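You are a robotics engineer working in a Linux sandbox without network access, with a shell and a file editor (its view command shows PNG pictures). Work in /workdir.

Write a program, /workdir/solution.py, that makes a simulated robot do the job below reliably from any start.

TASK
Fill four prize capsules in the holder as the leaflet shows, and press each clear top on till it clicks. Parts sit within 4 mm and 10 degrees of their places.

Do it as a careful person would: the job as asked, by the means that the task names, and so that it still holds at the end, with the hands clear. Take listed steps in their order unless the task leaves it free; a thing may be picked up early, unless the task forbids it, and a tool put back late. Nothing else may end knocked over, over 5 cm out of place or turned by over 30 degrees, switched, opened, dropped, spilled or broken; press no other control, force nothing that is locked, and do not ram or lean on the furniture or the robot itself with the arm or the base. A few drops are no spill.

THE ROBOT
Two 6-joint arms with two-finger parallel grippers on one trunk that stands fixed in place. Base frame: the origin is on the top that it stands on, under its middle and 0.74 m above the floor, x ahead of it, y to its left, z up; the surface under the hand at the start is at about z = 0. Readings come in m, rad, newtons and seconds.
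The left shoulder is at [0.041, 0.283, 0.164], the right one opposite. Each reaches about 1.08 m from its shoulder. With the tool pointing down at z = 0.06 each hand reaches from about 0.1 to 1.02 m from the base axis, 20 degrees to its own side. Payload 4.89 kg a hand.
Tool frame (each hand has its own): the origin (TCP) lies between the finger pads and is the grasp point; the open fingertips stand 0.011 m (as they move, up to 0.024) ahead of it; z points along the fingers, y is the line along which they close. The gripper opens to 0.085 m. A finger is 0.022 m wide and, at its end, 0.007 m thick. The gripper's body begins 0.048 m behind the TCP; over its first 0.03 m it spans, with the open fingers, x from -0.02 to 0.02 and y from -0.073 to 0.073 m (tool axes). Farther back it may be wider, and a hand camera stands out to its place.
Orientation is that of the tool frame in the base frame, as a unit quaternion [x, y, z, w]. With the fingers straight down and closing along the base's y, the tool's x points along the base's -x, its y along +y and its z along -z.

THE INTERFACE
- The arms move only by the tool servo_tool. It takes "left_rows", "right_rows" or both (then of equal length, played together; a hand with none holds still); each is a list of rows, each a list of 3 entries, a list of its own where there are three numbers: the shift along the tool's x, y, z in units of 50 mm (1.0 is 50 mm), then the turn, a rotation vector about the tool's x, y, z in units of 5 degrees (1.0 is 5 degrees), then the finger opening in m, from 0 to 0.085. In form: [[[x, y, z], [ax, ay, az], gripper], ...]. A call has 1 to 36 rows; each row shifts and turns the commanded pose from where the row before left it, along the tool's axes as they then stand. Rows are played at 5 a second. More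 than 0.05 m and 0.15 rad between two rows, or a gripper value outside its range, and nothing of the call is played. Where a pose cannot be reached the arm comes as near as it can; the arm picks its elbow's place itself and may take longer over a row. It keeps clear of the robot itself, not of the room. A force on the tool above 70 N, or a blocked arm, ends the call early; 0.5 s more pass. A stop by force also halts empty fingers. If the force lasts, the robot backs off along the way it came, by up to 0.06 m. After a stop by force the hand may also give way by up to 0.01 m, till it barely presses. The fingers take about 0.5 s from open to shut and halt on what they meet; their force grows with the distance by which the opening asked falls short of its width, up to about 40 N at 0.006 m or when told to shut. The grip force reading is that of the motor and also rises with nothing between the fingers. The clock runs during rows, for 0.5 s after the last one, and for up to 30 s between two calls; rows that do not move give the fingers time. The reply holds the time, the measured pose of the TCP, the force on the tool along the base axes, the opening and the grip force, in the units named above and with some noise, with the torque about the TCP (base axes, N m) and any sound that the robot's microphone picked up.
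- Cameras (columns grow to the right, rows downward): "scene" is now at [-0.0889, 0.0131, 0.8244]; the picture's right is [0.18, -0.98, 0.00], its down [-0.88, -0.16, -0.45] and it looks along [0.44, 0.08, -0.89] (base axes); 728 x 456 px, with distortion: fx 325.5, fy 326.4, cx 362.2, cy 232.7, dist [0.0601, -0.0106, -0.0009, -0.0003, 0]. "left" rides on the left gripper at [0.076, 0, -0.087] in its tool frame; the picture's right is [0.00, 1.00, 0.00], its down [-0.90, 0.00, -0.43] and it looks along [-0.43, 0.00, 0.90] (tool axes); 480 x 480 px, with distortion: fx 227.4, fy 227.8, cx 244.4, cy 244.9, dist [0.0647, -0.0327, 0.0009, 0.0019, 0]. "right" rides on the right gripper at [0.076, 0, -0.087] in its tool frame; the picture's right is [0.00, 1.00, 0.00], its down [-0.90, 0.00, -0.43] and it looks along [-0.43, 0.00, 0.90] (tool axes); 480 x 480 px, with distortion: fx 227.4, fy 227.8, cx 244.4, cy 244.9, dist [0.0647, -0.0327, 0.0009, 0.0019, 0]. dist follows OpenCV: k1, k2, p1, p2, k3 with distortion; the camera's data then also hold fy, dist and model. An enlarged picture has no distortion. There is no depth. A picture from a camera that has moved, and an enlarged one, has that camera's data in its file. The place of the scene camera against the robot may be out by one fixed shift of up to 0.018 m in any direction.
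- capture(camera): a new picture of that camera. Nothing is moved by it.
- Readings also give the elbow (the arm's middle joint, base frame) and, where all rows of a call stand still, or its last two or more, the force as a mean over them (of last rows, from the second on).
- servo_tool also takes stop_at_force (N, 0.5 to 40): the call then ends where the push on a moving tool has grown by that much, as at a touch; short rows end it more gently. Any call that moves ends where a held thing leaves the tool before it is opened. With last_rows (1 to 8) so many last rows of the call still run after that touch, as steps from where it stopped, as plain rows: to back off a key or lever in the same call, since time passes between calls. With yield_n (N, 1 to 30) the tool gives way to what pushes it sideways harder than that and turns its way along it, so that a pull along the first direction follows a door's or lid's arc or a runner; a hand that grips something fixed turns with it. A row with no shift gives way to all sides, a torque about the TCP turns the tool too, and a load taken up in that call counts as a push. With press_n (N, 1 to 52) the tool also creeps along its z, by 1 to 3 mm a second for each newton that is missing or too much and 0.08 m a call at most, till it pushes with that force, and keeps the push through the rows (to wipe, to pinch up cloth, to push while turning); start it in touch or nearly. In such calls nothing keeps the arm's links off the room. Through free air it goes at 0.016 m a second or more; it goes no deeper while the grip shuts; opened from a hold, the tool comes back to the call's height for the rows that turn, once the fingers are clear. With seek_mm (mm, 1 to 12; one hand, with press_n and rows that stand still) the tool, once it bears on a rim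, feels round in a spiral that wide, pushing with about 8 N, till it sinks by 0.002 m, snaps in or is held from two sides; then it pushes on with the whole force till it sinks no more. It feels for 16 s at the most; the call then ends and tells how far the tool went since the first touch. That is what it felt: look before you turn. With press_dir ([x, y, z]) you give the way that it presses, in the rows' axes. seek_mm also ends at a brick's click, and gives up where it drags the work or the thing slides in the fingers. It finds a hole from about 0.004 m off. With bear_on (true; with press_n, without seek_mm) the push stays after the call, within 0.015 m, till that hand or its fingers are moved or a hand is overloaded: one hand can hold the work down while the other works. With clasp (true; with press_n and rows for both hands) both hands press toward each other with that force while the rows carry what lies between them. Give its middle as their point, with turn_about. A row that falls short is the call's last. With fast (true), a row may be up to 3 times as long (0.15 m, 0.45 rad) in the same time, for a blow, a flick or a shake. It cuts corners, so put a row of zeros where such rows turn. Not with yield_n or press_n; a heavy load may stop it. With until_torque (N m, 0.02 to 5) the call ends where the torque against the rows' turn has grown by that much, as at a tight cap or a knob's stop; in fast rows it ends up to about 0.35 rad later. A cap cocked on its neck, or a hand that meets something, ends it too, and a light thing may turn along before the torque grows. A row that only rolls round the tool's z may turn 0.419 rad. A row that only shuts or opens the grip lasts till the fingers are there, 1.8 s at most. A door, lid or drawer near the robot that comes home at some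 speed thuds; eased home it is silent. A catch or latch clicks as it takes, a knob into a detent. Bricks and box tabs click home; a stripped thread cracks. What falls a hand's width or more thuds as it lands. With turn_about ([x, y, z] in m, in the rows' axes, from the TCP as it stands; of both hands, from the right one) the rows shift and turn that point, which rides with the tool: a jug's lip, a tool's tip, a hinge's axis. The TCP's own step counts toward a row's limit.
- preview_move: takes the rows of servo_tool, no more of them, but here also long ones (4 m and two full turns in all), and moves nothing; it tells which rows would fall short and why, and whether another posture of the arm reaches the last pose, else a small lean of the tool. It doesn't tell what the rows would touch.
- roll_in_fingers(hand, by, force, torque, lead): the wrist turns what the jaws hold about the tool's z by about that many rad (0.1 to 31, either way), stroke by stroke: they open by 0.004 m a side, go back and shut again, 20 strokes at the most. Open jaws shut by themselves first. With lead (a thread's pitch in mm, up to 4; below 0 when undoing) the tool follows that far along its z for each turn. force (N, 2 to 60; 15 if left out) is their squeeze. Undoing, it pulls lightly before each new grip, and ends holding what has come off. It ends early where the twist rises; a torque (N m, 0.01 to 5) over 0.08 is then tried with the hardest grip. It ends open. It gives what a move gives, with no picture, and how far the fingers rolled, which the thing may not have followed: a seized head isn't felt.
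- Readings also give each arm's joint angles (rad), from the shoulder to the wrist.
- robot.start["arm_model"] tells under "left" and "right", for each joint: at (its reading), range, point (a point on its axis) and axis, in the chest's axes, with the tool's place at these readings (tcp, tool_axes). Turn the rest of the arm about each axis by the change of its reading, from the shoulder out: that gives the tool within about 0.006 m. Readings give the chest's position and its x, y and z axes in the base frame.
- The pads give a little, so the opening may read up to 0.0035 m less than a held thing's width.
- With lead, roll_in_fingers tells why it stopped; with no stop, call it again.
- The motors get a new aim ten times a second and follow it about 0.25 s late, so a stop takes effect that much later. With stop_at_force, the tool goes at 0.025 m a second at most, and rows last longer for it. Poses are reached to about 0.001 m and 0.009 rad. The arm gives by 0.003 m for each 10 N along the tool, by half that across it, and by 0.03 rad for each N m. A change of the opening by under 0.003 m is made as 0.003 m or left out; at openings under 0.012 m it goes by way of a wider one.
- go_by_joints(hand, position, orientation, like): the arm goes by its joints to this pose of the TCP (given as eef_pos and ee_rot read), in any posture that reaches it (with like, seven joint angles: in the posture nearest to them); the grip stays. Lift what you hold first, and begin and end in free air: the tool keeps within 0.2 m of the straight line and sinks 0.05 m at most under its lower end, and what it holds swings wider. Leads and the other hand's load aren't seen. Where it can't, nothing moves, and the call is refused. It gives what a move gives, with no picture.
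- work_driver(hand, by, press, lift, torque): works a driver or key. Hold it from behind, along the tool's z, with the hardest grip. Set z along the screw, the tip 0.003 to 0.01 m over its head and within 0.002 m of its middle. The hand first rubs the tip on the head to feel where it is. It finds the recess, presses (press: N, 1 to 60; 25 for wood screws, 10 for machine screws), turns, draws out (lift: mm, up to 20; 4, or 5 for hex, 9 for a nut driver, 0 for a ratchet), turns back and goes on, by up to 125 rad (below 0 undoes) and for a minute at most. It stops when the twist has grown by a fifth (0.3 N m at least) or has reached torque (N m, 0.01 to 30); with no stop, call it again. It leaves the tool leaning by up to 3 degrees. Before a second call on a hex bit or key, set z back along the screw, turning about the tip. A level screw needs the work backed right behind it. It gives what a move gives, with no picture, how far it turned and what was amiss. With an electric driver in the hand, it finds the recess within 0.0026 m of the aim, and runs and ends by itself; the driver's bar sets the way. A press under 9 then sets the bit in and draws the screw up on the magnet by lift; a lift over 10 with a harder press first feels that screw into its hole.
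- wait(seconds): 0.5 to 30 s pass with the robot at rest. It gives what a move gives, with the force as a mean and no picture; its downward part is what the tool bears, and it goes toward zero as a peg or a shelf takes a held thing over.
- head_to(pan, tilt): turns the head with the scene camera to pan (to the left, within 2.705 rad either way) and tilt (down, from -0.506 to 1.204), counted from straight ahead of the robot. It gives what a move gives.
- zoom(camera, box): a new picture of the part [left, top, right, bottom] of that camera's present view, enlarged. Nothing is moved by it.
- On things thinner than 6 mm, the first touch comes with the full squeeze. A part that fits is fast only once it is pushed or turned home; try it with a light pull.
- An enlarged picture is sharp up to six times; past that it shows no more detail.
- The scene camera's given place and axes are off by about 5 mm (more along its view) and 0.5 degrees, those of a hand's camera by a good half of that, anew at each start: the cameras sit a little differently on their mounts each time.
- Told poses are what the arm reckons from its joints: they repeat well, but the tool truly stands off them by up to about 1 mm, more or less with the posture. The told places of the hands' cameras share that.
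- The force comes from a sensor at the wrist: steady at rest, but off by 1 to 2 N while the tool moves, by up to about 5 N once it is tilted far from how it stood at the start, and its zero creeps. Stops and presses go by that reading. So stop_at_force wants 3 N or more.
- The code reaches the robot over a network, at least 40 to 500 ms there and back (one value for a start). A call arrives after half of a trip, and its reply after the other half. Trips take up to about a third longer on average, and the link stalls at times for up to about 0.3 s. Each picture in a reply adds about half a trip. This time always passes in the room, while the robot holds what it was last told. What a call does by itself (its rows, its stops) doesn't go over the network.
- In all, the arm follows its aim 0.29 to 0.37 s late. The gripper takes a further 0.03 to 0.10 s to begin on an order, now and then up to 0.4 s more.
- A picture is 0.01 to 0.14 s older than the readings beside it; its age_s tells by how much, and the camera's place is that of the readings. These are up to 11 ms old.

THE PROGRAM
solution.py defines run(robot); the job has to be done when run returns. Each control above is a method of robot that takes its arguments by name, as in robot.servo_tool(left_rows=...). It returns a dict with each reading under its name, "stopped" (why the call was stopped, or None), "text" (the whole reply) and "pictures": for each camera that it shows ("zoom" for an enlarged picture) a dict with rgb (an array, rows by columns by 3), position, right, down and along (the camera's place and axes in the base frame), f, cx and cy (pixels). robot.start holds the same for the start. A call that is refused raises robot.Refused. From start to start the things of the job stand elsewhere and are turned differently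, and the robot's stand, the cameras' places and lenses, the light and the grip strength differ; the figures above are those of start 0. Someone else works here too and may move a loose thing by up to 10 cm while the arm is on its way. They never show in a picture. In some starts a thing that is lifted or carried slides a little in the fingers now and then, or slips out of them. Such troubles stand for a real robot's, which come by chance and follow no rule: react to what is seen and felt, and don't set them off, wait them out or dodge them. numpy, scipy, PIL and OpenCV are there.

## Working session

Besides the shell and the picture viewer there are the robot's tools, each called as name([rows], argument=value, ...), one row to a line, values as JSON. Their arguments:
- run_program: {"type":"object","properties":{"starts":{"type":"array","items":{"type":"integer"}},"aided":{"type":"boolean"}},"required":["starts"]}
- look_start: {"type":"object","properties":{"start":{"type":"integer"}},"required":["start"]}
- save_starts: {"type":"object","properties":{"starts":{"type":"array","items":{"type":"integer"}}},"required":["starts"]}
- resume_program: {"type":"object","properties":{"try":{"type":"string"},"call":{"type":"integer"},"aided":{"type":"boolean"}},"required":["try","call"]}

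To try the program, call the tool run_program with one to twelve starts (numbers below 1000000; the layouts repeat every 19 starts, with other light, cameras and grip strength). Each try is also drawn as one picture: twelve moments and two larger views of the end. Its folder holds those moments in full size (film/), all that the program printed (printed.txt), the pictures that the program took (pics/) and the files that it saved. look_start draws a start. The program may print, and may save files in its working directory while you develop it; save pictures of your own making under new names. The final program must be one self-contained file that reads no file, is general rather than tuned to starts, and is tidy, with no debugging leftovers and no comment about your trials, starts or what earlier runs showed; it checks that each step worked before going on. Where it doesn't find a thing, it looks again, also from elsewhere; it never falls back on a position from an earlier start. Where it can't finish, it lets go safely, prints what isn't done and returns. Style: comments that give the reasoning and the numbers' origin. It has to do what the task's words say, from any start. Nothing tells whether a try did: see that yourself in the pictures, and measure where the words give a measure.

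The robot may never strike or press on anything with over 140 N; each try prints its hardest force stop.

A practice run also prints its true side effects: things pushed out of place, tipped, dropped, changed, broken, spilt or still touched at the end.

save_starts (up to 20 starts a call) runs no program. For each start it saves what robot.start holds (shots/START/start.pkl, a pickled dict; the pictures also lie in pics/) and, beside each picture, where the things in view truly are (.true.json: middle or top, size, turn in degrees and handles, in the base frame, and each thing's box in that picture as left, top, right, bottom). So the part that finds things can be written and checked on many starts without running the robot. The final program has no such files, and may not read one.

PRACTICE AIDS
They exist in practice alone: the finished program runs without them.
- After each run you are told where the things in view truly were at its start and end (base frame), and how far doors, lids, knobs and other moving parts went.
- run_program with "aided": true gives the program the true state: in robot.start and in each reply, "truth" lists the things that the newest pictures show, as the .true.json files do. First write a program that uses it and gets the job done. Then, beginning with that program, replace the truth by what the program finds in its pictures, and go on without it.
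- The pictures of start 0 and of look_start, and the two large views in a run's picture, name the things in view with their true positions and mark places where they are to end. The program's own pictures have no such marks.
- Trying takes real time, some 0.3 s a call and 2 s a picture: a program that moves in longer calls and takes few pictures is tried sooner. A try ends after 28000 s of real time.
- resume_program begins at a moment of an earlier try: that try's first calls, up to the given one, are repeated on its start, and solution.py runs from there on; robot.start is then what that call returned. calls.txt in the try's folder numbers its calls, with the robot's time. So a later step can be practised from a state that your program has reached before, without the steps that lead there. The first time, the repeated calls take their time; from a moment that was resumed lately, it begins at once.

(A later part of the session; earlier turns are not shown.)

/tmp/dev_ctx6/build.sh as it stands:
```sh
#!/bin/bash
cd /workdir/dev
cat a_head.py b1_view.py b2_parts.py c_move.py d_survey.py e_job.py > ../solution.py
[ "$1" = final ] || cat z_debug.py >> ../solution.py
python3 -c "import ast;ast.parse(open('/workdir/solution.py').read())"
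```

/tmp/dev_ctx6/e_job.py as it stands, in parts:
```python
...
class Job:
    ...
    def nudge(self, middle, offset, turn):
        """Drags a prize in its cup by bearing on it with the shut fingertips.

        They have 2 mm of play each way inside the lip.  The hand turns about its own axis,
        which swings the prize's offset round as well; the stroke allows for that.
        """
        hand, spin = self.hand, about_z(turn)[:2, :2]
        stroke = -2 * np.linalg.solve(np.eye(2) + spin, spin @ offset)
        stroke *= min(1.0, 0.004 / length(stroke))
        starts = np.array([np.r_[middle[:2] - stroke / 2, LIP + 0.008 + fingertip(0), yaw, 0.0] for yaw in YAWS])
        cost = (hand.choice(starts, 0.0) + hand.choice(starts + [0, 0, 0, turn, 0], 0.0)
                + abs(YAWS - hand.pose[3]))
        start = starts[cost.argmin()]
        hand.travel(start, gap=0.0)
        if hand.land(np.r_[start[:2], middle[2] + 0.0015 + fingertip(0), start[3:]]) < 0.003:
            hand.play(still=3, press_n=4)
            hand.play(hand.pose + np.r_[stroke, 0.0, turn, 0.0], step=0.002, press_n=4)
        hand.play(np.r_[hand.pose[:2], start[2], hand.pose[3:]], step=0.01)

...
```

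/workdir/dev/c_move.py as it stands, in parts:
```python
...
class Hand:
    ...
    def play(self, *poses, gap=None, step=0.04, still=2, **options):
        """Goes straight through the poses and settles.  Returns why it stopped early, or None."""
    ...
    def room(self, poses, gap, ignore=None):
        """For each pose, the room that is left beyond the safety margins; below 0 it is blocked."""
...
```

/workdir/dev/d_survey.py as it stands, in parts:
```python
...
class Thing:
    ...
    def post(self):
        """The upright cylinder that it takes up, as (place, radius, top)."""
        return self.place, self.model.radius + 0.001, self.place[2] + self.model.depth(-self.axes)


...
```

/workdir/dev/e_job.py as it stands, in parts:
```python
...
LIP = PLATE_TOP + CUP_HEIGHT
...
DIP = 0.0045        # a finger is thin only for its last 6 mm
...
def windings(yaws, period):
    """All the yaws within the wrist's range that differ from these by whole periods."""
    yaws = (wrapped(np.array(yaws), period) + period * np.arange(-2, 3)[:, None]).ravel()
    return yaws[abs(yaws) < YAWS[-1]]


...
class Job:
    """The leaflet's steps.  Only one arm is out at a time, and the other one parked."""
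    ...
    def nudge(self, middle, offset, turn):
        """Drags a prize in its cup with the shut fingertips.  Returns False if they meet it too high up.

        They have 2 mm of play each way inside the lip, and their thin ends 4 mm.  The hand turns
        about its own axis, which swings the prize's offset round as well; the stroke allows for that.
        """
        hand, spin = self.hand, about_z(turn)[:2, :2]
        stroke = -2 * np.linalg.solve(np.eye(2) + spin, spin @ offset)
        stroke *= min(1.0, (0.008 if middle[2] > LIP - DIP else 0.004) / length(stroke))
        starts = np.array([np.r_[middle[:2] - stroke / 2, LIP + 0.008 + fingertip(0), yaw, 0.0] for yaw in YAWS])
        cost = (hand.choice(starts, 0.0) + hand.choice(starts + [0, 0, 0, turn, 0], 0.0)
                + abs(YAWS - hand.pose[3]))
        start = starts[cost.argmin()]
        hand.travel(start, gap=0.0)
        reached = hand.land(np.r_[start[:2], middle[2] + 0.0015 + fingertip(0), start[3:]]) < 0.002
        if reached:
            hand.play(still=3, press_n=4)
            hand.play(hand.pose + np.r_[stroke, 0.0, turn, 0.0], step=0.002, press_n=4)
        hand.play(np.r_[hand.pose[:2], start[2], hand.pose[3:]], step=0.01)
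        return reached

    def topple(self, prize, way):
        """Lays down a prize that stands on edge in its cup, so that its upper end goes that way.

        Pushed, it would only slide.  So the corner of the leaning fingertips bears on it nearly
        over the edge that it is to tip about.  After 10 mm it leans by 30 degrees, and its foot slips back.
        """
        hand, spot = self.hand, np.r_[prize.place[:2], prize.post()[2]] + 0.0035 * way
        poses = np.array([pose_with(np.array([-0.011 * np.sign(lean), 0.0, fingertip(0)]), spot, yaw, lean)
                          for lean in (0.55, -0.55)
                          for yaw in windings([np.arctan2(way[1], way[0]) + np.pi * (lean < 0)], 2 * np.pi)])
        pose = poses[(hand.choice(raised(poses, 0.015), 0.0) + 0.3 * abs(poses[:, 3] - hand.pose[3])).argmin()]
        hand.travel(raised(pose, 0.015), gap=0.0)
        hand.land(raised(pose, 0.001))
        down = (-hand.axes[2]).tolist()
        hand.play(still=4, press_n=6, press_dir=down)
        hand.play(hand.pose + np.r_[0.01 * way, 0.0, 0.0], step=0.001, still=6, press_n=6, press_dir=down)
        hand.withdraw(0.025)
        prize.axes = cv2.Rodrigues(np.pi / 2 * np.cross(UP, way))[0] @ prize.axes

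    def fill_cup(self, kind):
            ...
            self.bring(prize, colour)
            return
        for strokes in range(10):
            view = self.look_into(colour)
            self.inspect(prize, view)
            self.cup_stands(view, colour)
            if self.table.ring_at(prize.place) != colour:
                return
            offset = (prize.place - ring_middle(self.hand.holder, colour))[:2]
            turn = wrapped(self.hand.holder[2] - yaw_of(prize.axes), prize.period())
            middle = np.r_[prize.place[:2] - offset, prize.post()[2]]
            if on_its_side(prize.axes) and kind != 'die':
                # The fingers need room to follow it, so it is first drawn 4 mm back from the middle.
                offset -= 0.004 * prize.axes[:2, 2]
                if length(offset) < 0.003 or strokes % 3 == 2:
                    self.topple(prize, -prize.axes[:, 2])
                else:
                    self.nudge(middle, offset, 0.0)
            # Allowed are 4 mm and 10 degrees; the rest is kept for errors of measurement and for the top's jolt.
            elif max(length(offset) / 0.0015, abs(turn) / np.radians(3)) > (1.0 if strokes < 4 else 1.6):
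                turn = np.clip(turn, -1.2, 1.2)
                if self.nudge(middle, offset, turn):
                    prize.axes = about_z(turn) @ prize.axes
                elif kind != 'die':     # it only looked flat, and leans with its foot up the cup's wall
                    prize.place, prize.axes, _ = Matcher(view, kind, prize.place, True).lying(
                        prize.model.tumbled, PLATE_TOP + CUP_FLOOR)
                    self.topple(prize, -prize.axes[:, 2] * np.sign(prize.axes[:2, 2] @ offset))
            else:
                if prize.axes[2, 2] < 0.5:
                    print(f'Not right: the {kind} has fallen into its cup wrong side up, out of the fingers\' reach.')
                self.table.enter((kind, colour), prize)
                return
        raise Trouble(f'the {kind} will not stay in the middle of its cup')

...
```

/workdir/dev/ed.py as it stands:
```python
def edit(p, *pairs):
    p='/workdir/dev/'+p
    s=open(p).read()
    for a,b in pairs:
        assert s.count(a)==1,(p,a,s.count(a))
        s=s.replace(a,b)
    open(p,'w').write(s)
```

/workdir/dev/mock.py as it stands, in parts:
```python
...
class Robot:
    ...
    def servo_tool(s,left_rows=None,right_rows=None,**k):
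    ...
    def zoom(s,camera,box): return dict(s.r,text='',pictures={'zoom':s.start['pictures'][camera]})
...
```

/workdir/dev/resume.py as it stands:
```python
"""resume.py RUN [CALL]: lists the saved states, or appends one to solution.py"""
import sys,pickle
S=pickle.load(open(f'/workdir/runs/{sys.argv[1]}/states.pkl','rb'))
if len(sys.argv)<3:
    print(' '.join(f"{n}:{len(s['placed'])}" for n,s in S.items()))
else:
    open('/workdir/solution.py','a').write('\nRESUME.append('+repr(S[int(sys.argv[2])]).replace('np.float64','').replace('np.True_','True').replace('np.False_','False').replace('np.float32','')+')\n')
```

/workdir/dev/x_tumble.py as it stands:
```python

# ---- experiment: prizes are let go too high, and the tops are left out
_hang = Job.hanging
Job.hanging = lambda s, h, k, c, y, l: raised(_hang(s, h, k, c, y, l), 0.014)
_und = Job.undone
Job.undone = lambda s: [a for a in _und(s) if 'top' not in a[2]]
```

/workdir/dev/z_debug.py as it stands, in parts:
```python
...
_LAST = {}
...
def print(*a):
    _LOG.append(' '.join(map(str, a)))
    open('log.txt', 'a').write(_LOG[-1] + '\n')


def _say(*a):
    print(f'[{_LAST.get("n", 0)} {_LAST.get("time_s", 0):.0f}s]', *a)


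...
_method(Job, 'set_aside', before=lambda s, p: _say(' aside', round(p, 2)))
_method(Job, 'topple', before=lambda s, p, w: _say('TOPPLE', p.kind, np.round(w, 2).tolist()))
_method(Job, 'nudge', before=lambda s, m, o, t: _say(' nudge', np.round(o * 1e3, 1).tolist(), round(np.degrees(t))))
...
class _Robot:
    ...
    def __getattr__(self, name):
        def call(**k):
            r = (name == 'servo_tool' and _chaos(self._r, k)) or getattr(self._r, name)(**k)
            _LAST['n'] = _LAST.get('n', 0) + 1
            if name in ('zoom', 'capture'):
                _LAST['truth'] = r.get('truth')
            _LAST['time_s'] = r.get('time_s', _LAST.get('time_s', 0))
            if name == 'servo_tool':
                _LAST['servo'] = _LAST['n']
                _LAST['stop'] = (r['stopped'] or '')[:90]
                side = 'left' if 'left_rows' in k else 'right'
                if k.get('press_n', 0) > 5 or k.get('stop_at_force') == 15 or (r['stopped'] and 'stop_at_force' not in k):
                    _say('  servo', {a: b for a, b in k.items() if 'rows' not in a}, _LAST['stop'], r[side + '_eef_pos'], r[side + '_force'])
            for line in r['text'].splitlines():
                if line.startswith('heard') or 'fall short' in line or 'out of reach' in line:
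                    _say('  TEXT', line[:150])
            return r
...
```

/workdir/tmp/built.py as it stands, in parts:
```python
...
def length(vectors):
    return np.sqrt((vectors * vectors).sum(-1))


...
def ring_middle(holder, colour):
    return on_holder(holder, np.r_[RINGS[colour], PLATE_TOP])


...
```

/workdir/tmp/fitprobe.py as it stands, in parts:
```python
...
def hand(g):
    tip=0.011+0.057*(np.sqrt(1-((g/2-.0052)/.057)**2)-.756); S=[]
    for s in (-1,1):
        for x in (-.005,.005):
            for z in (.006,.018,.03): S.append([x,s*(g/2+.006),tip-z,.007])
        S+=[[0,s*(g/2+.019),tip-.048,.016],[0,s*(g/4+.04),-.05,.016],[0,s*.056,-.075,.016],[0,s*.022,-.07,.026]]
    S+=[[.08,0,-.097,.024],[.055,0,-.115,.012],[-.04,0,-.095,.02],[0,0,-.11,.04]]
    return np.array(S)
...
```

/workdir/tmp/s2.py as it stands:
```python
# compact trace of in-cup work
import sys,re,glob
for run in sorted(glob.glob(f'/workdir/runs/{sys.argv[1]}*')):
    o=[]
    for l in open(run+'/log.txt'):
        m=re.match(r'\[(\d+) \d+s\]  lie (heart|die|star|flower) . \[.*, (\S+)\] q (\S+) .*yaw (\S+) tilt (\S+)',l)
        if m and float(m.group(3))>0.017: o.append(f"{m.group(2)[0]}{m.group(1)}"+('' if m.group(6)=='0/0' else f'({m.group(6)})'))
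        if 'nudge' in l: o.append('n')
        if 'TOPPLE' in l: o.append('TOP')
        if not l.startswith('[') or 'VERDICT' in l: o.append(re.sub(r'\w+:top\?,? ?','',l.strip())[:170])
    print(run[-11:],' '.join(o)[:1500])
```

```bash
cd /workdir; cat > solution.py <<'E'
import numpy as np, cv2
from scipy.spatial.transform import Rotation
def run(robot):
    out=[]
    def shot():
        p=robot.zoom(camera='right',box=[190,210,300,320])['pictures']['zoom']['rgb']
        out.append(cv2.resize(p,(320,320),interpolation=cv2.INTER_AREA))
    R=Rotation.from_quat(robot.start['right_ee_rot']).as_matrix(); way=np.array([.85,.53,0]); p0=np.array(robot.start['right_eef_pos'])
    shot()
    for k in range(4):
        r=robot.servo_tool(right_rows=[[(way@R*0.00125/0.05).tolist(),[0,0,0],0.0]]*2+[[[0,0,0],[0,0,0],0.0]]*2,press_n=6,press_dir=(-R[2]).tolist())
        d=np.array(r['right_eef_pos'])-p0; f=np.array(r['right_force']); print(round(d@way*1e3,1),round(d[2]*1e3,1),round(f@way,1),f[2]); shot()
    cv2.imwrite('seq.png',(np.sqrt(np.hstack(out)/255.)*255)[...,::-1].astype(np.uint8))
E
```

```text
(no output)
```

resume_program(try="038_start0", call=188, aided=true)

```text
start 0: the program ran to its end; ended at 276 s after 9 calls; force stops 0; side effects: wj cup blue is still touched; wj prize heart is still touched; picture: runs/039_start0/film.png
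truly, at the start (base frame, m): capsule cup middle [0.014, 0.16, 0.014], turned 38.0 degrees; dice prize middle [0.258, 0.254, 0.009], turned 103.0 degrees; capsule cup middle [0.251, 0.148, 0.014], turned -159.0 degrees; heart prize middle [0.346, -0.197, 0.008], turned 144.0 degrees; capsule cup middle [0.326, 0.294, 0.014], turned -175.0 degrees; flower prize middle [0.159, 0.264, 0.008], turned 149.0 degrees; capsule cup middle [0.368, 0.214, 0.014], turned -165.0 degrees; star prize middle [0.296, -0.173, 0.008], turned 168.0 degrees; capsule top middle [0.363, 0.094, 0.014], turned 176.0 degrees; capsule top middle [0.149, -0.266, 0.014], turned -32.0 degrees; capsule top middle [0.216, -0.165, 0.014], turned 127.0 degrees; capsule top middle [0.285, -0.274, 0.014], turned 176.0 degrees; leaflet middle [0.525, 0.01, 0.133], turned -91.0 degrees; twine reel middle [0.57, -0.48, 0.03], turned -100.0 degrees; twine reel middle [0.57, 0.48, 0.03], turned 180.0 degrees
truly, at the end (base frame, m): capsule cup middle [0.198, 0.042, 0.022], turned 38.0 degrees; dice prize middle [0.258, 0.254, 0.009], turned 103.0 degrees; capsule cup middle [0.198, -0.042, 0.022], turned -168.0 degrees; heart prize middle [0.191, -0.042, 0.021], turned -30.0 degrees; capsule cup middle [0.282, 0.042, 0.022], turned -174.0 degrees; flower prize middle [0.159, 0.264, 0.008], turned 149.0 degrees; capsule cup middle [0.282, -0.042, 0.022], turned -165.0 degrees; star prize middle [0.296, -0.173, 0.008], turned 168.0 degrees; capsule top middle [0.363, 0.094, 0.014], turned 176.0 degrees; capsule top middle [0.149, -0.266, 0.014], turned -32.0 degrees; capsule top middle [0.216, -0.165, 0.014], turned 127.0 degrees; capsule top middle [0.285, -0.274, 0.014], turned 176.0 degrees;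 case cover middle [0.342, 0.688, 0.058], turned -90.0 degrees; leaflet middle [0.525, 0.01, 0.133], turned -91.0 degrees; drip board middle [0.201, 0.71, 0.003], turned -90.0 degrees; twine reel middle [0.56, 0.59, 0.03], turned -140.0 degrees
3.2 0.0 1.0 4.9
5.2 -0.6 1.0 4.1
8.1 -2.7 0.5 0.7
10.5 -6.2 -0.6 5.8
```

View /workdir/runs/039_start0/seq.png

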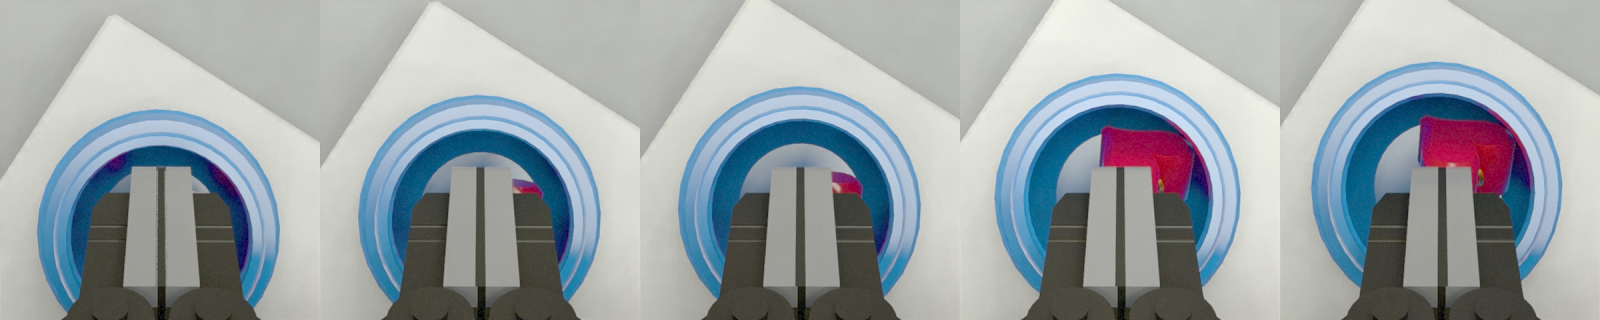

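```bash
cd /workdir/dev; python3 - <<'E'
from ed import edit
edit('e_job.py',
("+ 0.0035 * way\n","+ 0.0025 * way\n"),
("for lean in (0.55, -0.55)\n                          for yaw in windings([np.arctan2","for lean in (0.4, -0.4)\n                          for yaw in windings([np.arctan2"),
("""        hand.play(still=4, press_n=6, press_dir=down)
        hand.play(hand.pose + np.r_[0.01 * way, 0.0, 0.0], step=0.001, still=6, press_n=6, press_dir=down)
""","""        hand.play(still=4, press_n=4, press_dir=down)
        hand.play(hand.pose + np.r_[0.014 * way, 0.0, 0.0], step=0.001, still=4, press_n=4, press_dir=down)
"""))
edit('z_debug.py',("k.get('press_n', 0) > 5 or","k.get('press_n', 0) > 6 or 'press_dir' in k or"))
E
cd /workdir; dev/build.sh; cat dev/x_tumble.py >> solution.py; cat >> solution.py <<'E'
Job.undone = lambda s: [a for a in _und(s) if 'heart' in a[2]] if _LAST.get('n', 0) < 250 else []
E
python3 dev/resume.py 032_start0 160
```

```text
(no output)
```

resume_program(try="032_start0", call=160, aided=true)

```text
start 0: the program ran to its end; ended at 445 s after 146 calls; force stops 0; side effects: none; picture: runs/040_start0/film.png
truly, at the start (base frame, m): capsule cup middle [0.014, 0.16, 0.014], turned 38.0 degrees; dice prize middle [0.258, 0.254, 0.009], turned 103.0 degrees; capsule cup middle [0.251, 0.148, 0.014], turned -159.0 degrees; heart prize middle [0.346, -0.197, 0.008], turned 144.0 degrees; capsule cup middle [0.326, 0.294, 0.014], turned -175.0 degrees; flower prize middle [0.159, 0.264, 0.008], turned 149.0 degrees; capsule cup middle [0.368, 0.214, 0.014], turned -165.0 degrees; star prize middle [0.296, -0.173, 0.008], turned 168.0 degrees; capsule top middle [0.363, 0.094, 0.014], turned 176.0 degrees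; capsule top middle [0.149, -0.266, 0.014], turned -32.0 degrees; capsule top middle [0.216, -0.165, 0.014], turned 127.0 degrees; capsule top middle [0.285, -0.274, 0.014], turned 176.0 degrees; leaflet middle [0.525, 0.01, 0.133], turned -91.0 degrees; twine reel middle [0.57, -0.48, 0.03], turned -100.0 degrees; twine reel middle [0.57, 0.48, 0.03], turned 180.0 degrees
truly, at the end (base frame, m): capsule cup middle [0.198, 0.042, 0.022], turned 38.0 degrees; dice prize middle [0.258, 0.254, 0.009], turned 103.0 degrees; capsule cup middle [0.198, -0.042, 0.022], turned -170.0 degrees; heart prize middle [0.192, -0.045, 0.019], turned -66.0 degrees; capsule cup middle [0.282, 0.042, 0.022], turned -174.0 degrees; flower prize middle [0.159, 0.264, 0.008], turned 149.0 degrees; capsule cup middle [0.282, -0.042, 0.022], turned -165.0 degrees; star prize middle [0.296, -0.173, 0.008], turned 168.0 degrees; capsule top middle [0.363, 0.094, 0.014], turned 176.0 degrees; capsule top middle [0.149, -0.266, 0.014], turned -32.0 degrees; capsule top middle [0.216, -0.165, 0.014], turned 127.0 degrees; capsule top middle [0.285, -0.274, 0.014], turned 176.0 degrees; case cover middle [0.342, 0.688, 0.058], turned -90.0 degrees; drip board middle [0.201, 0.71, 0.003], turned -90.0 degrees; twine reel middle [0.56, 0.59, 0.03], turned -140.0 degrees; twine reel middle [0.57, -0.48, 0.03], turned -100.0 degrees
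```

```bash
cd /workdir; python3 tmp/s2.py 040; grep -m14 -E "servo|TOPPLE|lie heart" runs/040_start0/log.txt | sed -E "s/, 'press_dir[^}]*//" | cut -c1-130
```

```text
/040_start0 h163(90/90) n h173(90/90) n h183(90/90) TOP h195(0/90) n TOP h210(0/90) n TOP h225(0/90) n TOP h240(0/90) n TOP h255(0/90) n TOP h270(0/90) n TOP h287(0/90) n TOP Trying again: the heart will not stay in the middle of its cup. All four capsules are filled and closed. [0 0s] VERDICT h 6.8 24, pink:dice?, green:star?, yellow:flower?, BAD blue heart 6.8 yaw 24 tilt 90
[163 238s]  lie heart r [0.204, -0.042, 0.019] q 0.65 err [0.0, -0.3, 0.1] yaw 178 tilt 90/90
[173 249s]  lie heart r [0.199, -0.042, 0.019] q 0.63 err [0.2, -0.3, 0.1] yaw 176 tilt 90/90
[183 260s]  lie heart r [0.196, -0.043, 0.019] q 0.58 err [0.3, -0.9, 0.1] yaw 179 tilt 90/90
[183 260s] TOPPLE heart [0.89, 0.45, -0.0]
[190 272s]   servo {'press_n': 4}  [0.1979, -0.0424, 0.0587] [-0.7, 1.1, 2.6]
[191 277s]   servo {'press_n': 4}  [0.211, -0.0361, 0.0529] [-0.7, 0.9, 1.2]
[195 280s]  lie heart r [0.196, -0.04, 0.02] q 0.65 err [0.9, 2.6, 0.5] yaw 146 tilt 0/90
[200 287s] TOPPLE heart [0.88, 0.47, -0.0]
[205 294s]   servo {'press_n': 4}  [0.1972, -0.0414, 0.0583] [-0.3, 1.1, 3.5]
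[206 298s]   servo {'press_n': 4}  [0.21, -0.0347, 0.0525] [-1.1, 0.3, 4.2]
[210 302s]  lie heart r [0.196, -0.04, 0.02] q 0.65 err [0.7, 2.6, 0.5] yaw 150 tilt 0/90
[215 308s] TOPPLE heart [0.89, 0.45, -0.0]
[220 315s]   servo {'press_n': 4}  [0.1972, -0.0412, 0.0587] [-0.1, 1.2, 2.3]
[221 319s]   servo {'press_n': 4}  [0.2094, -0.035, 0.0528] [-0.4, 0.4, 4.4]
```

```bash
cd /workdir; cat > solution.py <<'E'
import numpy as np, cv2
from scipy.spatial.transform import Rotation
def run(robot):
    R=Rotation.from_quat(robot.start['right_ee_rot']).as_matrix(); way=np.array([.89,.45,0]); mid=np.array([.198,-.042,0])
    def tell(r):
        t=robot.zoom(camera='right',box=[190,210,300,320])['truth']; t=t['things'] if isinstance(t,dict) else t
        h=[a for a in t if 'heart' in a['name']]
        c=np.array(r['right_eef_pos'])+R@[-.011,0,.0247]-mid
        print(f"corner {c@way*1e3:.1f} z {c[2]*1e3:.1f} F {r['right_force'][2]}",[(round((a['centre']-mid)@way*1e3),a['foot_top_z'],a['tilt']) for a in h])
    tell(robot.start)
    for k in range(9):
        tell(robot.servo_tool(right_rows=[[(way@R*0.0015/0.05).tolist(),[0,0,0],0.0]]+[[[0,0,0],[0,0,0],0.0]]*1))
E
```

```text
(no output)
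```

resume_program(try="040_start0", call=190, aided=true)

```text
start 0: the program ran to its end; ended at 283 s after 19 calls; force stops 0; side effects: none; picture: runs/041_start0/film.png
truly, at the start (base frame, m): capsule cup middle [0.014, 0.16, 0.014], turned 38.0 degrees; dice prize middle [0.258, 0.254, 0.009], turned 103.0 degrees; capsule cup middle [0.251, 0.148, 0.014], turned -159.0 degrees; heart prize middle [0.346, -0.197, 0.008], turned 144.0 degrees; capsule cup middle [0.326, 0.294, 0.014], turned -175.0 degrees; flower prize middle [0.159, 0.264, 0.008], turned 149.0 degrees; capsule cup middle [0.368, 0.214, 0.014], turned -165.0 degrees; star prize middle [0.296, -0.173, 0.008], turned 168.0 degrees; capsule top middle [0.363, 0.094, 0.014], turned 176.0 degrees; capsule top middle [0.149, -0.266, 0.014], turned -32.0 degrees; capsule top middle [0.216, -0.165, 0.014], turned 127.0 degrees; capsule top middle [0.285, -0.274, 0.014], turned 176.0 degrees; leaflet middle [0.525, 0.01, 0.133], turned -91.0 degrees; twine reel middle [0.57, -0.48, 0.03], turned -100.0 degrees; twine reel middle [0.57, 0.48, 0.03], turned 180.0 degrees
truly, at the end (base frame, m): capsule cup middle [0.198, 0.042, 0.022], turned 38.0 degrees; dice prize middle [0.258, 0.254, 0.009], turned 103.0 degrees; capsule cup middle [0.198, -0.042, 0.022], turned -168.0 degrees; heart prize middle [0.195, -0.043, 0.019], turned -63.0 degrees; capsule cup middle [0.282, 0.042, 0.022], turned -174.0 degrees; flower prize middle [0.159, 0.264, 0.008], turned 149.0 degrees; capsule cup middle [0.282, -0.042, 0.022], turned -165.0 degrees; star prize middle [0.296, -0.173, 0.008], turned 168.0 degrees; capsule top middle [0.363, 0.094, 0.014], turned 176.0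 degrees; capsule top middle [0.149, -0.266, 0.014], turned -32.0 degrees; capsule top middle [0.216, -0.165, 0.014], turned 127.0 degrees; capsule top middle [0.285, -0.274, 0.014], turned 176.0 degrees; case cover middle [0.342, 0.688, 0.058], turned -90.0 degrees; leaflet middle [0.525, 0.01, 0.133], turned -91.0 degrees; drip board middle [0.201, 0.71, 0.003], turned -90.0 degrees; twine reel middle [0.56, 0.59, 0.03], turned -140.0 degrees
corner -19.8 z 40.2 F 2.6 [(-2, [0.003, 0.035], 90)]
corner -18.8 z 40.1 F 1.5 [(-2, [0.003, 0.036], 88)]
corner -16.7 z 40.6 F 1.0 [(0, [0.003, 0.037], 82)]
corner -15.4 z 40.4 F 0.8 [(0, [0.003, 0.037], 80)]
corner -13.8 z 40.2 F 0.5 [(-1, [0.003, 0.037], 78)]
corner -12.4 z 40.1 F 0.4 [(-3, [0.003, 0.035], 90)]
corner -10.8 z 40.1 F 0.8 [(-3, [0.003, 0.035], 90)]
corner -9.6 z 39.9 F 0.5 [(-3, [0.003, 0.035], 90)]
corner -7.4 z 39.9 F 0.1 [(-3, [0.003, 0.035], 90)]
corner -6.7 z 39.8 F 0.3 [(-3, [0.003, 0.035], 90)]
```

```bash
cd /workdir/dev; python3 - <<'E'
from ed import edit
edit('e_job.py',
("    def topple(self, prize, way):","    def topple(self, prize, offset, way):"),
("""        over the edge that it is to tip about.  After 10 mm it leans by 30 degrees, and its foot slips back.
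""","""        over the edge that it is to tip about.  Its foot would shoot back on the smooth floor, so it is
        first drawn 6 mm behind the middle, where the cup's wall begins.
"""),
("+ 0.0025 * way\n","+ 0.003 * way\n"),
("""        hand.play(hand.pose + np.r_[0.014 * way, 0.0, 0.0], step=0.001, still=4, press_n=4, press_dir=down)
""","""        for stroke in (-np.r_[offset, 0.0] - 0.006 * way, 0.015 * way):
            hand.play(hand.pose + np.r_[stroke, 0.0, 0.0], step=0.001, still=3, press_n=4, press_dir=down)
"""),
("""            middle = np.r_[prize.place[:2] - offset, prize.post()[2]]
""",""),
("""                # The fingers need room to follow it, so it is first drawn 4 mm back from the middle.
                offset -= 0.004 * prize.axes[:2, 2]
                if length(offset) < 0.003 or strokes % 3 == 2:
                    self.topple(prize, -prize.axes[:, 2])
                else:
                    self.nudge(middle, offset, 0.0)
""","""                self.topple(prize, offset, -prize.axes[:, 2])
"""),
("if self.nudge(middle, offset, turn):","if self.nudge(np.r_[prize.place[:2] - offset, prize.post()[2]], offset, turn):"),
("""                    self.topple(prize, -prize.axes[:, 2] * np.sign(""","""                    offset = (prize.place - ring_middle(self.hand.holder, colour))[:2]
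                    self.topple(prize, offset, -prize.axes[:, 2] * np.sign("""),
("""        They have 2 mm of play each way inside the lip, and their thin ends 4 mm.  The hand turns
        about its own axis, which swings the prize's offset round as well; the stroke allows for that.
""","""        They have 2 mm of play each way inside the lip.  The hand turns about its own axis,
        which swings the prize's offset round as well; the stroke allows for that.
"""),
("stroke *= min(1.0, (0.008 if middle[2] > LIP - DIP else 0.004) / length(stroke))","stroke *= min(1.0, 0.004 / length(stroke))"))
edit('z_debug.py',("before=lambda s, p, w: _say('TOPPLE'","before=lambda s, p, o, w: _say('TOPPLE'"))
E
cd /workdir; dev/build.sh; cat dev/x_tumble.py >> solution.py; cat >> solution.py <<'E'
Job.undone = lambda s: [a for a in _und(s) if 'heart' in a[2]] if _LAST.get('n', 0) < 250 else []
E
python3 dev/resume.py 032_start0 160
```

```text
(no output)
```

resume_program(try="032_start0", call=160, aided=true)

```text
start 0: the program ran to its end; ended at 460 s after 151 calls; force stops 0; side effects: none; picture: runs/042_start0/film.png
truly, at the start (base frame, m): capsule cup middle [0.014, 0.16, 0.014], turned 38.0 degrees; dice prize middle [0.258, 0.254, 0.009], turned 103.0 degrees; capsule cup middle [0.251, 0.148, 0.014], turned -159.0 degrees; heart prize middle [0.346, -0.197, 0.008], turned 144.0 degrees; capsule cup middle [0.326, 0.294, 0.014], turned -175.0 degrees; flower prize middle [0.159, 0.264, 0.008], turned 149.0 degrees; capsule cup middle [0.368, 0.214, 0.014], turned -165.0 degrees; star prize middle [0.296, -0.173, 0.008], turned 168.0 degrees; capsule top middle [0.363, 0.094, 0.014], turned 176.0 degrees; capsule top middle [0.149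, -0.266, 0.014], turned -32.0 degrees; capsule top middle [0.216, -0.165, 0.014], turned 127.0 degrees; capsule top middle [0.285, -0.274, 0.014], turned 176.0 degrees; leaflet middle [0.525, 0.01, 0.133], turned -91.0 degrees; twine reel middle [0.57, -0.48, 0.03], turned -100.0 degrees; twine reel middle [0.57, 0.48, 0.03], turned 180.0 degrees
truly, at the end (base frame, m): capsule cup middle [0.198, 0.042, 0.022], turned 38.0 degrees; dice prize middle [0.258, 0.254, 0.009], turned 103.0 degrees; capsule cup middle [0.198, -0.042, 0.022], turned -170.0 degrees; heart prize middle [0.193, -0.047, 0.019], turned -57.0 degrees; capsule cup middle [0.282, 0.042, 0.022], turned -174.0 degrees; flower prize middle [0.159, 0.264, 0.008], turned 149.0 degrees; capsule cup middle [0.282, -0.042, 0.022], turned -165.0 degrees; star prize middle [0.296, -0.173, 0.008], turned 168.0 degrees; capsule top middle [0.363, 0.094, 0.014], turned 176.0 degrees; capsule top middle [0.149, -0.266, 0.014], turned -32.0 degrees; capsule top middle [0.216, -0.165, 0.014], turned 127.0 degrees; capsule top middle [0.285, -0.274, 0.014], turned 176.0 degrees; case cover middle [0.342, 0.688, 0.058], turned -90.0 degrees; drip board middle [0.201, 0.71, 0.003], turned -90.0 degrees; twine reel middle [0.56, 0.59, 0.03], turned -140.0 degrees; twine reel middle [0.57, 0.48, 0.03], turned 180.0 degrees
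```

```bash
cd /workdir; python3 tmp/s2.py 042; grep -m16 -E "servo|TOPPLE|lie heart" runs/042_start0/log.txt | sed -E "s/, 'press_dir[^}]*//" | cut -c1-130
```

```text
/042_start0 h163(90/90) TOP h174(90/90) TOP h185(90/90) TOP h196(0/90) n TOP h212(0/90) n TOP h228(0/90) n TOP h244(0/90) n TOP h260(0/90) n TOP h276(0/90) n TOP h292(0/90) n TOP Trying again: the heart will not stay in the middle of its cup. All four capsules are filled and closed. [0 0s] VERDICT h 7.1 33, pink:dice?, green:star?, yellow:flower?, BAD blue heart 7.1 yaw 33 tilt 90
[163 238s]  lie heart r [0.204, -0.042, 0.019] q 0.65 err [0.0, -0.3, 0.1] yaw 178 tilt 90/90
[163 238s] TOPPLE heart [0.89, 0.46, -0.0]
[168 247s]   servo {'press_n': 4}  [0.2061, -0.0411, 0.0585] [-0.4, 1.2, 1.9]
[169 250s]   servo {'press_n': 4}  [0.1957, -0.0424, 0.059] [1.9, 0.6, 4.3]
[170 255s]   servo {'press_n': 4}  [0.2081, -0.0361, 0.0546] [0.0, 0.9, 1.2]
[174 258s]  lie heart r [0.196, -0.042, 0.019] q 0.68 err [0.2, -0.1, 0.1] yaw -177 tilt 90/90
[174 258s] TOPPLE heart [0.85, 0.52, -0.0]
[179 265s]   servo {'press_n': 4}  [0.1981, -0.0406, 0.0588] [-0.2, 1.0, 1.2]
[180 267s]   servo {'press_n': 4}  [0.1952, -0.0428, 0.0591] [0.7, 2.2, 4.4]
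[181 272s]   servo {'press_n': 4}  [0.2085, -0.0347, 0.0536] [-0.3, 1.1, 3.4]
[185 275s]  lie heart r [0.194, -0.042, 0.019] q 0.69 err [0.1, 0.6, 0.1] yaw 178 tilt 90/90
[185 275s] TOPPLE heart [0.89, 0.45, -0.0]
[190 282s]   servo {'press_n': 4}  [0.1966, -0.0411, 0.0583] [-0.6, 1.0, 4.3]
[191 284s]   servo {'press_n': 4}  [0.1954, -0.0424, 0.0586] [0.9, 2.1, 3.9]
[192 288s]   servo {'press_n': 4}  [0.2088, -0.0357, 0.0526] [0.1, 1.3, 4.7]
[196 292s]  lie heart r [0.194, -0.042, 0.02] q 0.64 err [1.8, 3.3, 0.5] yaw 150 tilt 0/90
```

```bash
cd /workdir; cat > solution.py <<'E'
import numpy as np, cv2
from scipy.spatial.transform import Rotation
def run(robot):
    R=Rotation.from_quat(robot.start['right_ee_rot']).as_matrix(); way=np.array([.89,.45,0]); mid=np.array([.198,-.042,0]); side=np.array([-.45,.89,0])
    def tell(r):
        t=robot.zoom(camera='right',box=[190,210,300,320])['truth']; t=t['things'] if isinstance(t,dict) else t
        h=[a for a in t if 'heart' in a['name']]
        c=np.array(r['right_eef_pos'])+R@[-.011*np.sign(R[2,0]),0,.0247]-mid
        print(f"corner {c@way*1e3:.1f} {c@side*1e3:.1f} z {c[2]*1e3:.1f} F {r['right_force']@way:.1f} {r['right_force'][2]}",[(round((a['centre']-mid)@way*1e3),round((a['centre']-mid)@side*1e3),a['tilt'],a['yaw']) for a in h])
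    tell(robot.start)
    for k in range(8):
        tell(robot.servo_tool(right_rows=[[(way@R*0.0015/0.05).tolist(),[0,0,0],0.0]]+[[[0,0,0],[0,0,0],0.0]]*2,press_n=4,press_dir=(-R[2]).tolist()))
E
```

```text
(no output)
```

resume_program(try="042_start0", call=191, aided=true)

```text
start 0: the program ran to its end; ended at 295 s after 17 calls; force stops 0; side effects: wj prize heart is still touched; picture: runs/043_start0/film.png
truly, at the start (base frame, m): capsule cup middle [0.014, 0.16, 0.014], turned 38.0 degrees; dice prize middle [0.258, 0.254, 0.009], turned 103.0 degrees; capsule cup middle [0.251, 0.148, 0.014], turned -159.0 degrees; heart prize middle [0.346, -0.197, 0.008], turned 144.0 degrees; capsule cup middle [0.326, 0.294, 0.014], turned -175.0 degrees; flower prize middle [0.159, 0.264, 0.008], turned 149.0 degrees; capsule cup middle [0.368, 0.214, 0.014], turned -165.0 degrees; star prize middle [0.296, -0.173, 0.008], turned 168.0 degrees; capsule top middle [0.363, 0.094, 0.014], turned 176.0 degrees; capsule top middle [0.149, -0.266, 0.014], turned -32.0 degrees; capsule top middle [0.216, -0.165, 0.014], turned 127.0 degrees; capsule top middle [0.285, -0.274, 0.014], turned 176.0 degrees; leaflet middle [0.525, 0.01, 0.133], turned -91.0 degrees; twine reel middle [0.57, -0.48, 0.03], turned -100.0 degrees; twine reel middle [0.57, 0.48, 0.03], turned 180.0 degrees
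truly, at the end (base frame, m): capsule cup middle [0.198, 0.042, 0.022], turned 38.0 degrees; dice prize middle [0.258, 0.254, 0.009], turned 103.0 degrees; capsule cup middle [0.198, -0.042, 0.022], turned -168.0 degrees; heart prize middle [0.193, -0.045, 0.019], turned -64.0 degrees; capsule cup middle [0.282, 0.042, 0.022], turned -174.0 degrees; flower prize middle [0.159, 0.264, 0.008], turned 149.0 degrees; capsule cup middle [0.282, -0.042, 0.022], turned -165.0 degrees; star prize middle [0.296, -0.173, 0.008], turned 168.0 degrees; capsule top middle [0.363, 0.094, 0.014], turned 176.0 degrees; capsule top middle [0.149, -0.266, 0.014], turned -32.0 degrees; capsule top middle [0.216, -0.165, 0.014], turned 127.0 degrees; capsule top middle [0.285, -0.274, 0.014], turned 176.0 degrees; case cover middle [0.342, 0.688, 0.058], turned -90.0 degrees; leaflet middle [0.525, 0.01, 0.133], turned -91.0 degrees; drip board middle [0.201, 0.71, 0.003], turned -90.0 degrees; twine reel middle [0.56, 0.59, 0.03], turned -140.0 degrees
corner -1.6 0.8 z 31.4 F 1.7 3.9 [(-5, 1, 92, -64.0)]
corner -1.0 0.9 z 31.2 F 1.2 3.3 [(-4, 1, 90, -62.0)]
corner -0.1 0.8 z 31.3 F 0.2 4.0 [(-4, 1, 87, -58.0)]
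corner 1.9 0.5 z 31.4 F 0.4 3.4 [(-3, 0, 81, -52.0)]
corner 3.2 0.4 z 31.3 F 0.5 3.8 [(-3, 0, 78, -48.0)]
corner 4.8 0.8 z 31.0 F 0.8 3.7 [(-2, 1, 73, -44.0)]
corner 6.0 0.8 z 30.6 F 0.9 3.7 [(-2, 1, 69, -41.0)]
corner 7.4 0.3 z 30.6 F 0.1 1.2 [(-2, 1, 67, -39.0)]
corner 9.4 0.5 z 27.5 F 0.2 1.7 [(-6, 0, 90, -64.0)]
```

```bash
cd /workdir/dev; python3 - <<'E'
from ed import edit
edit('e_job.py',
("""        Pushed, it would only slide.  So the corner of the leaning fingertips bears on it nearly
        over the edge that it is to tip about.  Its foot would shoot back on the smooth floor, so it is
        first drawn 6 mm behind the middle, where the cup's wall begins.
""","""        Under flat fingertips it would only slide, so they lean and bear on it with a corner.  It is
        first drawn back to where the cup's wall begins, to give it room and keep its foot from slipping.
"""),
("prize.post()[2]] + 0.003 * way\n","prize.post()[2]]\n"),
("0.015 * way):","0.018 * way):"))
E
cd /workdir; dev/build.sh; cat dev/x_tumble.py >> solution.py; cat >> solution.py <<'E'
Job.undone = lambda s: [a for a in _und(s) if 'heart' in a[2]] if _LAST.get('n', 0) < 250 else []
E
python3 dev/resume.py 032_start0 160
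```

```text
(no output)
```

resume_program(try="032_start0", call=160, aided=true)

```text
start 0: the program ran to its end; ended at 469 s after 141 calls; force stops 0; side effects: none; picture: runs/044_start0/film.png
truly, at the start (base frame, m): capsule cup middle [0.014, 0.16, 0.014], turned 38.0 degrees; dice prize middle [0.258, 0.254, 0.009], turned 103.0 degrees; capsule cup middle [0.251, 0.148, 0.014], turned -159.0 degrees; heart prize middle [0.346, -0.197, 0.008], turned 144.0 degrees; capsule cup middle [0.326, 0.294, 0.014], turned -175.0 degrees; flower prize middle [0.159, 0.264, 0.008], turned 149.0 degrees; capsule cup middle [0.368, 0.214, 0.014], turned -165.0 degrees; star prize middle [0.296, -0.173, 0.008], turned 168.0 degrees; capsule top middle [0.363, 0.094, 0.014], turned 176.0 degrees; capsule top middle [0.149, -0.266, 0.014], turned -32.0 degrees; capsule top middle [0.216, -0.165, 0.014], turned 127.0 degrees; capsule top middle [0.285, -0.274, 0.014], turned 176.0 degrees; leaflet middle [0.525, 0.01, 0.133], turned -91.0 degrees; twine reel middle [0.57, -0.48, 0.03], turned -100.0 degrees; twine reel middle [0.57, 0.48, 0.03], turned 180.0 degrees
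truly, at the end (base frame, m): capsule cup middle [0.198, 0.042, 0.022], turned 38.0 degrees; dice prize middle [0.258, 0.254, 0.009], turned 103.0 degrees; capsule cup middle [0.197, -0.042, 0.022], turned -180.0 degrees; heart prize middle [0.198, -0.047, 0.019], turned -136.0 degrees; capsule cup middle [0.282, 0.042, 0.022], turned -174.0 degrees; flower prize middle [0.159, 0.264, 0.008], turned 149.0 degrees; capsule cup middle [0.282, -0.042, 0.022], turned -165.0 degrees; star prize middle [0.296, -0.173, 0.008], turned 168.0 degrees; capsule top middle [0.363, 0.094, 0.014], turned 176.0 degrees; capsule top middle [0.149, -0.266, 0.014], turned -32.0 degrees; capsule top middle [0.216, -0.165, 0.014], turned 127.0 degrees; capsule top middle [0.285, -0.274, 0.014], turned 176.0 degrees; case cover middle [0.342, 0.688, 0.058], turned -90.0 degrees; drip board middle [0.201, 0.71, 0.003], turned -90.0 degrees; twine reel middle [0.56, 0.59, 0.03], turned -140.0 degrees; twine reel middle [0.57, -0.48, 0.03], turned -100.0 degrees
```

```bash
cd /workdir; python3 tmp/s2.py 044; grep -m12 -E "servo|TOPPLE|lie heart" runs/044_start0/log.txt | sed -E "s/, 'press_dir[^}]*//" | cut -c1-130
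```

```text
/044_start0 h163(90/90) TOP h174(90/90) TOP h187(90/90) TOP h198(90/90) TOP h209(90/90) TOP h220(0/90) n TOP h238(0/90) n TOP h254(90/90) TOP h265(0/90) n TOP h281(0/90) n TOP Trying again: the heart will not stay in the middle of its cup. All four capsules are filled and closed. [0 0s] VERDICT h 5.1 -46, pink:dice?, green:star?, yellow:flower?, BAD blue heart 5.1 yaw -46 tilt 90
[163 238s]  lie heart r [0.204, -0.042, 0.019] q 0.65 err [0.0, -0.3, 0.1] yaw 178 tilt 90/90
[163 238s] TOPPLE heart [0.89, 0.46, -0.0]
[168 247s]   servo {'press_n': 4}  [0.2035, -0.0423, 0.0587] [-0.7, 1.0, 2.2]
[169 250s]   servo {'press_n': 4}  [0.1922, -0.0441, 0.0591] [-0.1, 1.2, 0.8]
[170 255s]   servo {'press_n': 4}  [0.2071, -0.0359, 0.0626] [-3.1, 0.2, 5.3]
[174 259s]  lie heart r [0.199, -0.04, 0.019] q 0.75 err [-0.7, 5.6, 0.1] yaw -23 tilt 90/90
[174 259s] TOPPLE heart [0.98, -0.21, 0.0]
[181 270s]   servo {'press_n': 4}  [0.199, -0.0402, 0.0581] [0.1, 1.0, 1.9]
[182 273s]   servo {'press_n': 4}  [0.1923, -0.0395, 0.0584] [0.2, 0.3, 3.8]
[183 278s]   servo {'press_n': 4}  [0.2092, -0.0429, 0.0602] [-0.3, 2.4, 3.4]
[187 281s]  lie heart r [0.198, -0.046, 0.019] q 0.71 err [0.3, -0.3, 0.1] yaw -178 tilt 90/90
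[187 281s] TOPPLE heart [1.0, 0.05, -0.0]
```

```bash
cd /workdir/dev; python3 - <<'E'
from ed import edit
edit('e_job.py',
("""        Under flat fingertips it would only slide, so they lean and bear on it with a corner.  It is
        first drawn back to where the cup's wall begins, to give it room and keep its foot from slipping.
""","""        Under flat fingertips it would only slide, so they lean by 15 degrees and bear on it with a
        corner, near the edge that it is to tip about.  It is first drawn 6 mm back to give it room.
"""),
("np.r_[prize.place[:2], prize.post()[2]]\n","np.r_[prize.place[:2], prize.post()[2]] + 0.003 * way\n"),
("for lean in (0.4, -0.4)\n                          for yaw in windings([np.arctan2","for lean in (0.26, -0.26)\n                          for yaw in windings([np.arctan2"),
("0.018 * way):","0.019 * way):"))
E
cd /workdir; dev/build.sh; cat dev/x_tumble.py >> solution.py; cat >> solution.py <<'E'
Job.undone = lambda s: [a for a in _und(s) if 'heart' in a[2]] if _LAST.get('n', 0) < 250 else []
E
python3 dev/resume.py 032_start0 160
```

```text
(no output)
```

resume_program(try="032_start0", call=160, aided=true)

```text
start 0: the program ran to its end; ended at 480 s after 163 calls; force stops 0; side effects: none; picture: runs/045_start0/film.png
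truly, at the start (base frame, m): capsule cup middle [0.014, 0.16, 0.014], turned 38.0 degrees; dice prize middle [0.258, 0.254, 0.009], turned 103.0 degrees; capsule cup middle [0.251, 0.148, 0.014], turned -159.0 degrees; heart prize middle [0.346, -0.197, 0.008], turned 144.0 degrees; capsule cup middle [0.326, 0.294, 0.014], turned -175.0 degrees; flower prize middle [0.159, 0.264, 0.008], turned 149.0 degrees; capsule cup middle [0.368, 0.214, 0.014], turned -165.0 degrees; star prize middle [0.296, -0.173, 0.008], turned 168.0 degrees; capsule top middle [0.363, 0.094, 0.014], turned 176.0 degrees; capsule top middle [0.149, -0.266, 0.014], turned -32.0 degrees; capsule top middle [0.216, -0.165, 0.014], turned 127.0 degrees; capsule top middle [0.285, -0.274, 0.014], turned 176.0 degrees; leaflet middle [0.525, 0.01, 0.133], turned -91.0 degrees; twine reel middle [0.57, -0.48, 0.03], turned -100.0 degrees; twine reel middle [0.57, 0.48, 0.03], turned 180.0 degrees
truly, at the end (base frame, m): capsule cup middle [0.198, 0.042, 0.022], turned 38.0 degrees; dice prize middle [0.258, 0.254, 0.009], turned 103.0 degrees; capsule cup middle [0.198, -0.042, 0.022], turned -180.0 degrees; heart prize middle [0.194, -0.046, 0.019], turned -57.0 degrees; capsule cup middle [0.282, 0.042, 0.022], turned -174.0 degrees; flower prize middle [0.159, 0.264, 0.008], turned 149.0 degrees; capsule cup middle [0.282, -0.042, 0.022], turned -165.0 degrees; star prize middle [0.296, -0.173, 0.008], turned 168.0 degrees; capsule top middle [0.363, 0.094, 0.014], turned 176.0 degrees; capsule top middle [0.149, -0.266, 0.014], turned -32.0 degrees; capsule top middle [0.216, -0.165, 0.014], turned 127.0 degrees; capsule top middle [0.285, -0.274, 0.014], turned 176.0 degrees;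 case cover middle [0.342, 0.688, 0.058], turned -90.0 degrees; drip board middle [0.201, 0.71, 0.003], turned -90.0 degrees; twine reel middle [0.56, 0.59, 0.03], turned -140.0 degrees; twine reel middle [0.57, -0.48, 0.03], turned -100.0 degrees
```

```bash
cd /workdir; python3 tmp/s2.py 045; grep -m12 -E "servo|TOPPLE|lie heart" runs/045_start0/log.txt | sed -E "s/, 'press_dir[^}]*//" | cut -c1-130
```

```text
/045_start0 h163(90/90) TOP h174(0/90) n TOP h190(0/90) n TOP h206(0/90) n TOP h222(0/90) n TOP h238(0/90) n TOP h254(0/90) n TOP h270(0/90) n TOP h286(0/90) n TOP h304(0/90) n TOP Trying again: the heart will not stay in the middle of its cup. All four capsules are filled and closed. [0 0s] VERDICT h 5.7 33, pink:dice?, green:star?, yellow:flower?, BAD blue heart 5.7 yaw 33 tilt 90
[163 238s]  lie heart r [0.204, -0.042, 0.019] q 0.65 err [0.0, -0.1, 0.1] yaw -180 tilt 90/90
[163 238s] TOPPLE heart [0.87, 0.49, -0.0]
[168 247s]   servo {'press_n': 4}  [0.2035, -0.0422, 0.0581] [-0.2, 0.8, 4.5]
[169 250s]   servo {'press_n': 4}  [0.192, -0.0441, 0.0581] [1.3, 1.1, 3.2]
[170 256s]   servo {'press_n': 4}  [0.2079, -0.0355, 0.0538] [-0.4, 0.4, 1.8]
[174 259s]  lie heart r [0.194, -0.043, 0.019] q 0.66 err [0.7, 1.4, 0.5] yaw 139 tilt 0/90
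[179 265s] TOPPLE heart [0.93, 0.38, -0.0]
[184 272s]   servo {'press_n': 4}  [0.1922, -0.0448, 0.0579] [-0.3, 0.6, 3.5]
[185 274s]   servo {'press_n': 4}  [0.1913, -0.0451, 0.0581] [0.7, 0.8, 3.2]
[186 279s]   servo {'press_n': 4}  [0.2094, -0.0371, 0.0537] [-1.1, 0.5, 3.2]
[190 282s]  lie heart r [0.195, -0.042, 0.019] q 0.65 err [0.9, 2.0, 0.5] yaw 143 tilt 0/90
[195 288s] TOPPLE heart [0.93, 0.36, -0.0]
```

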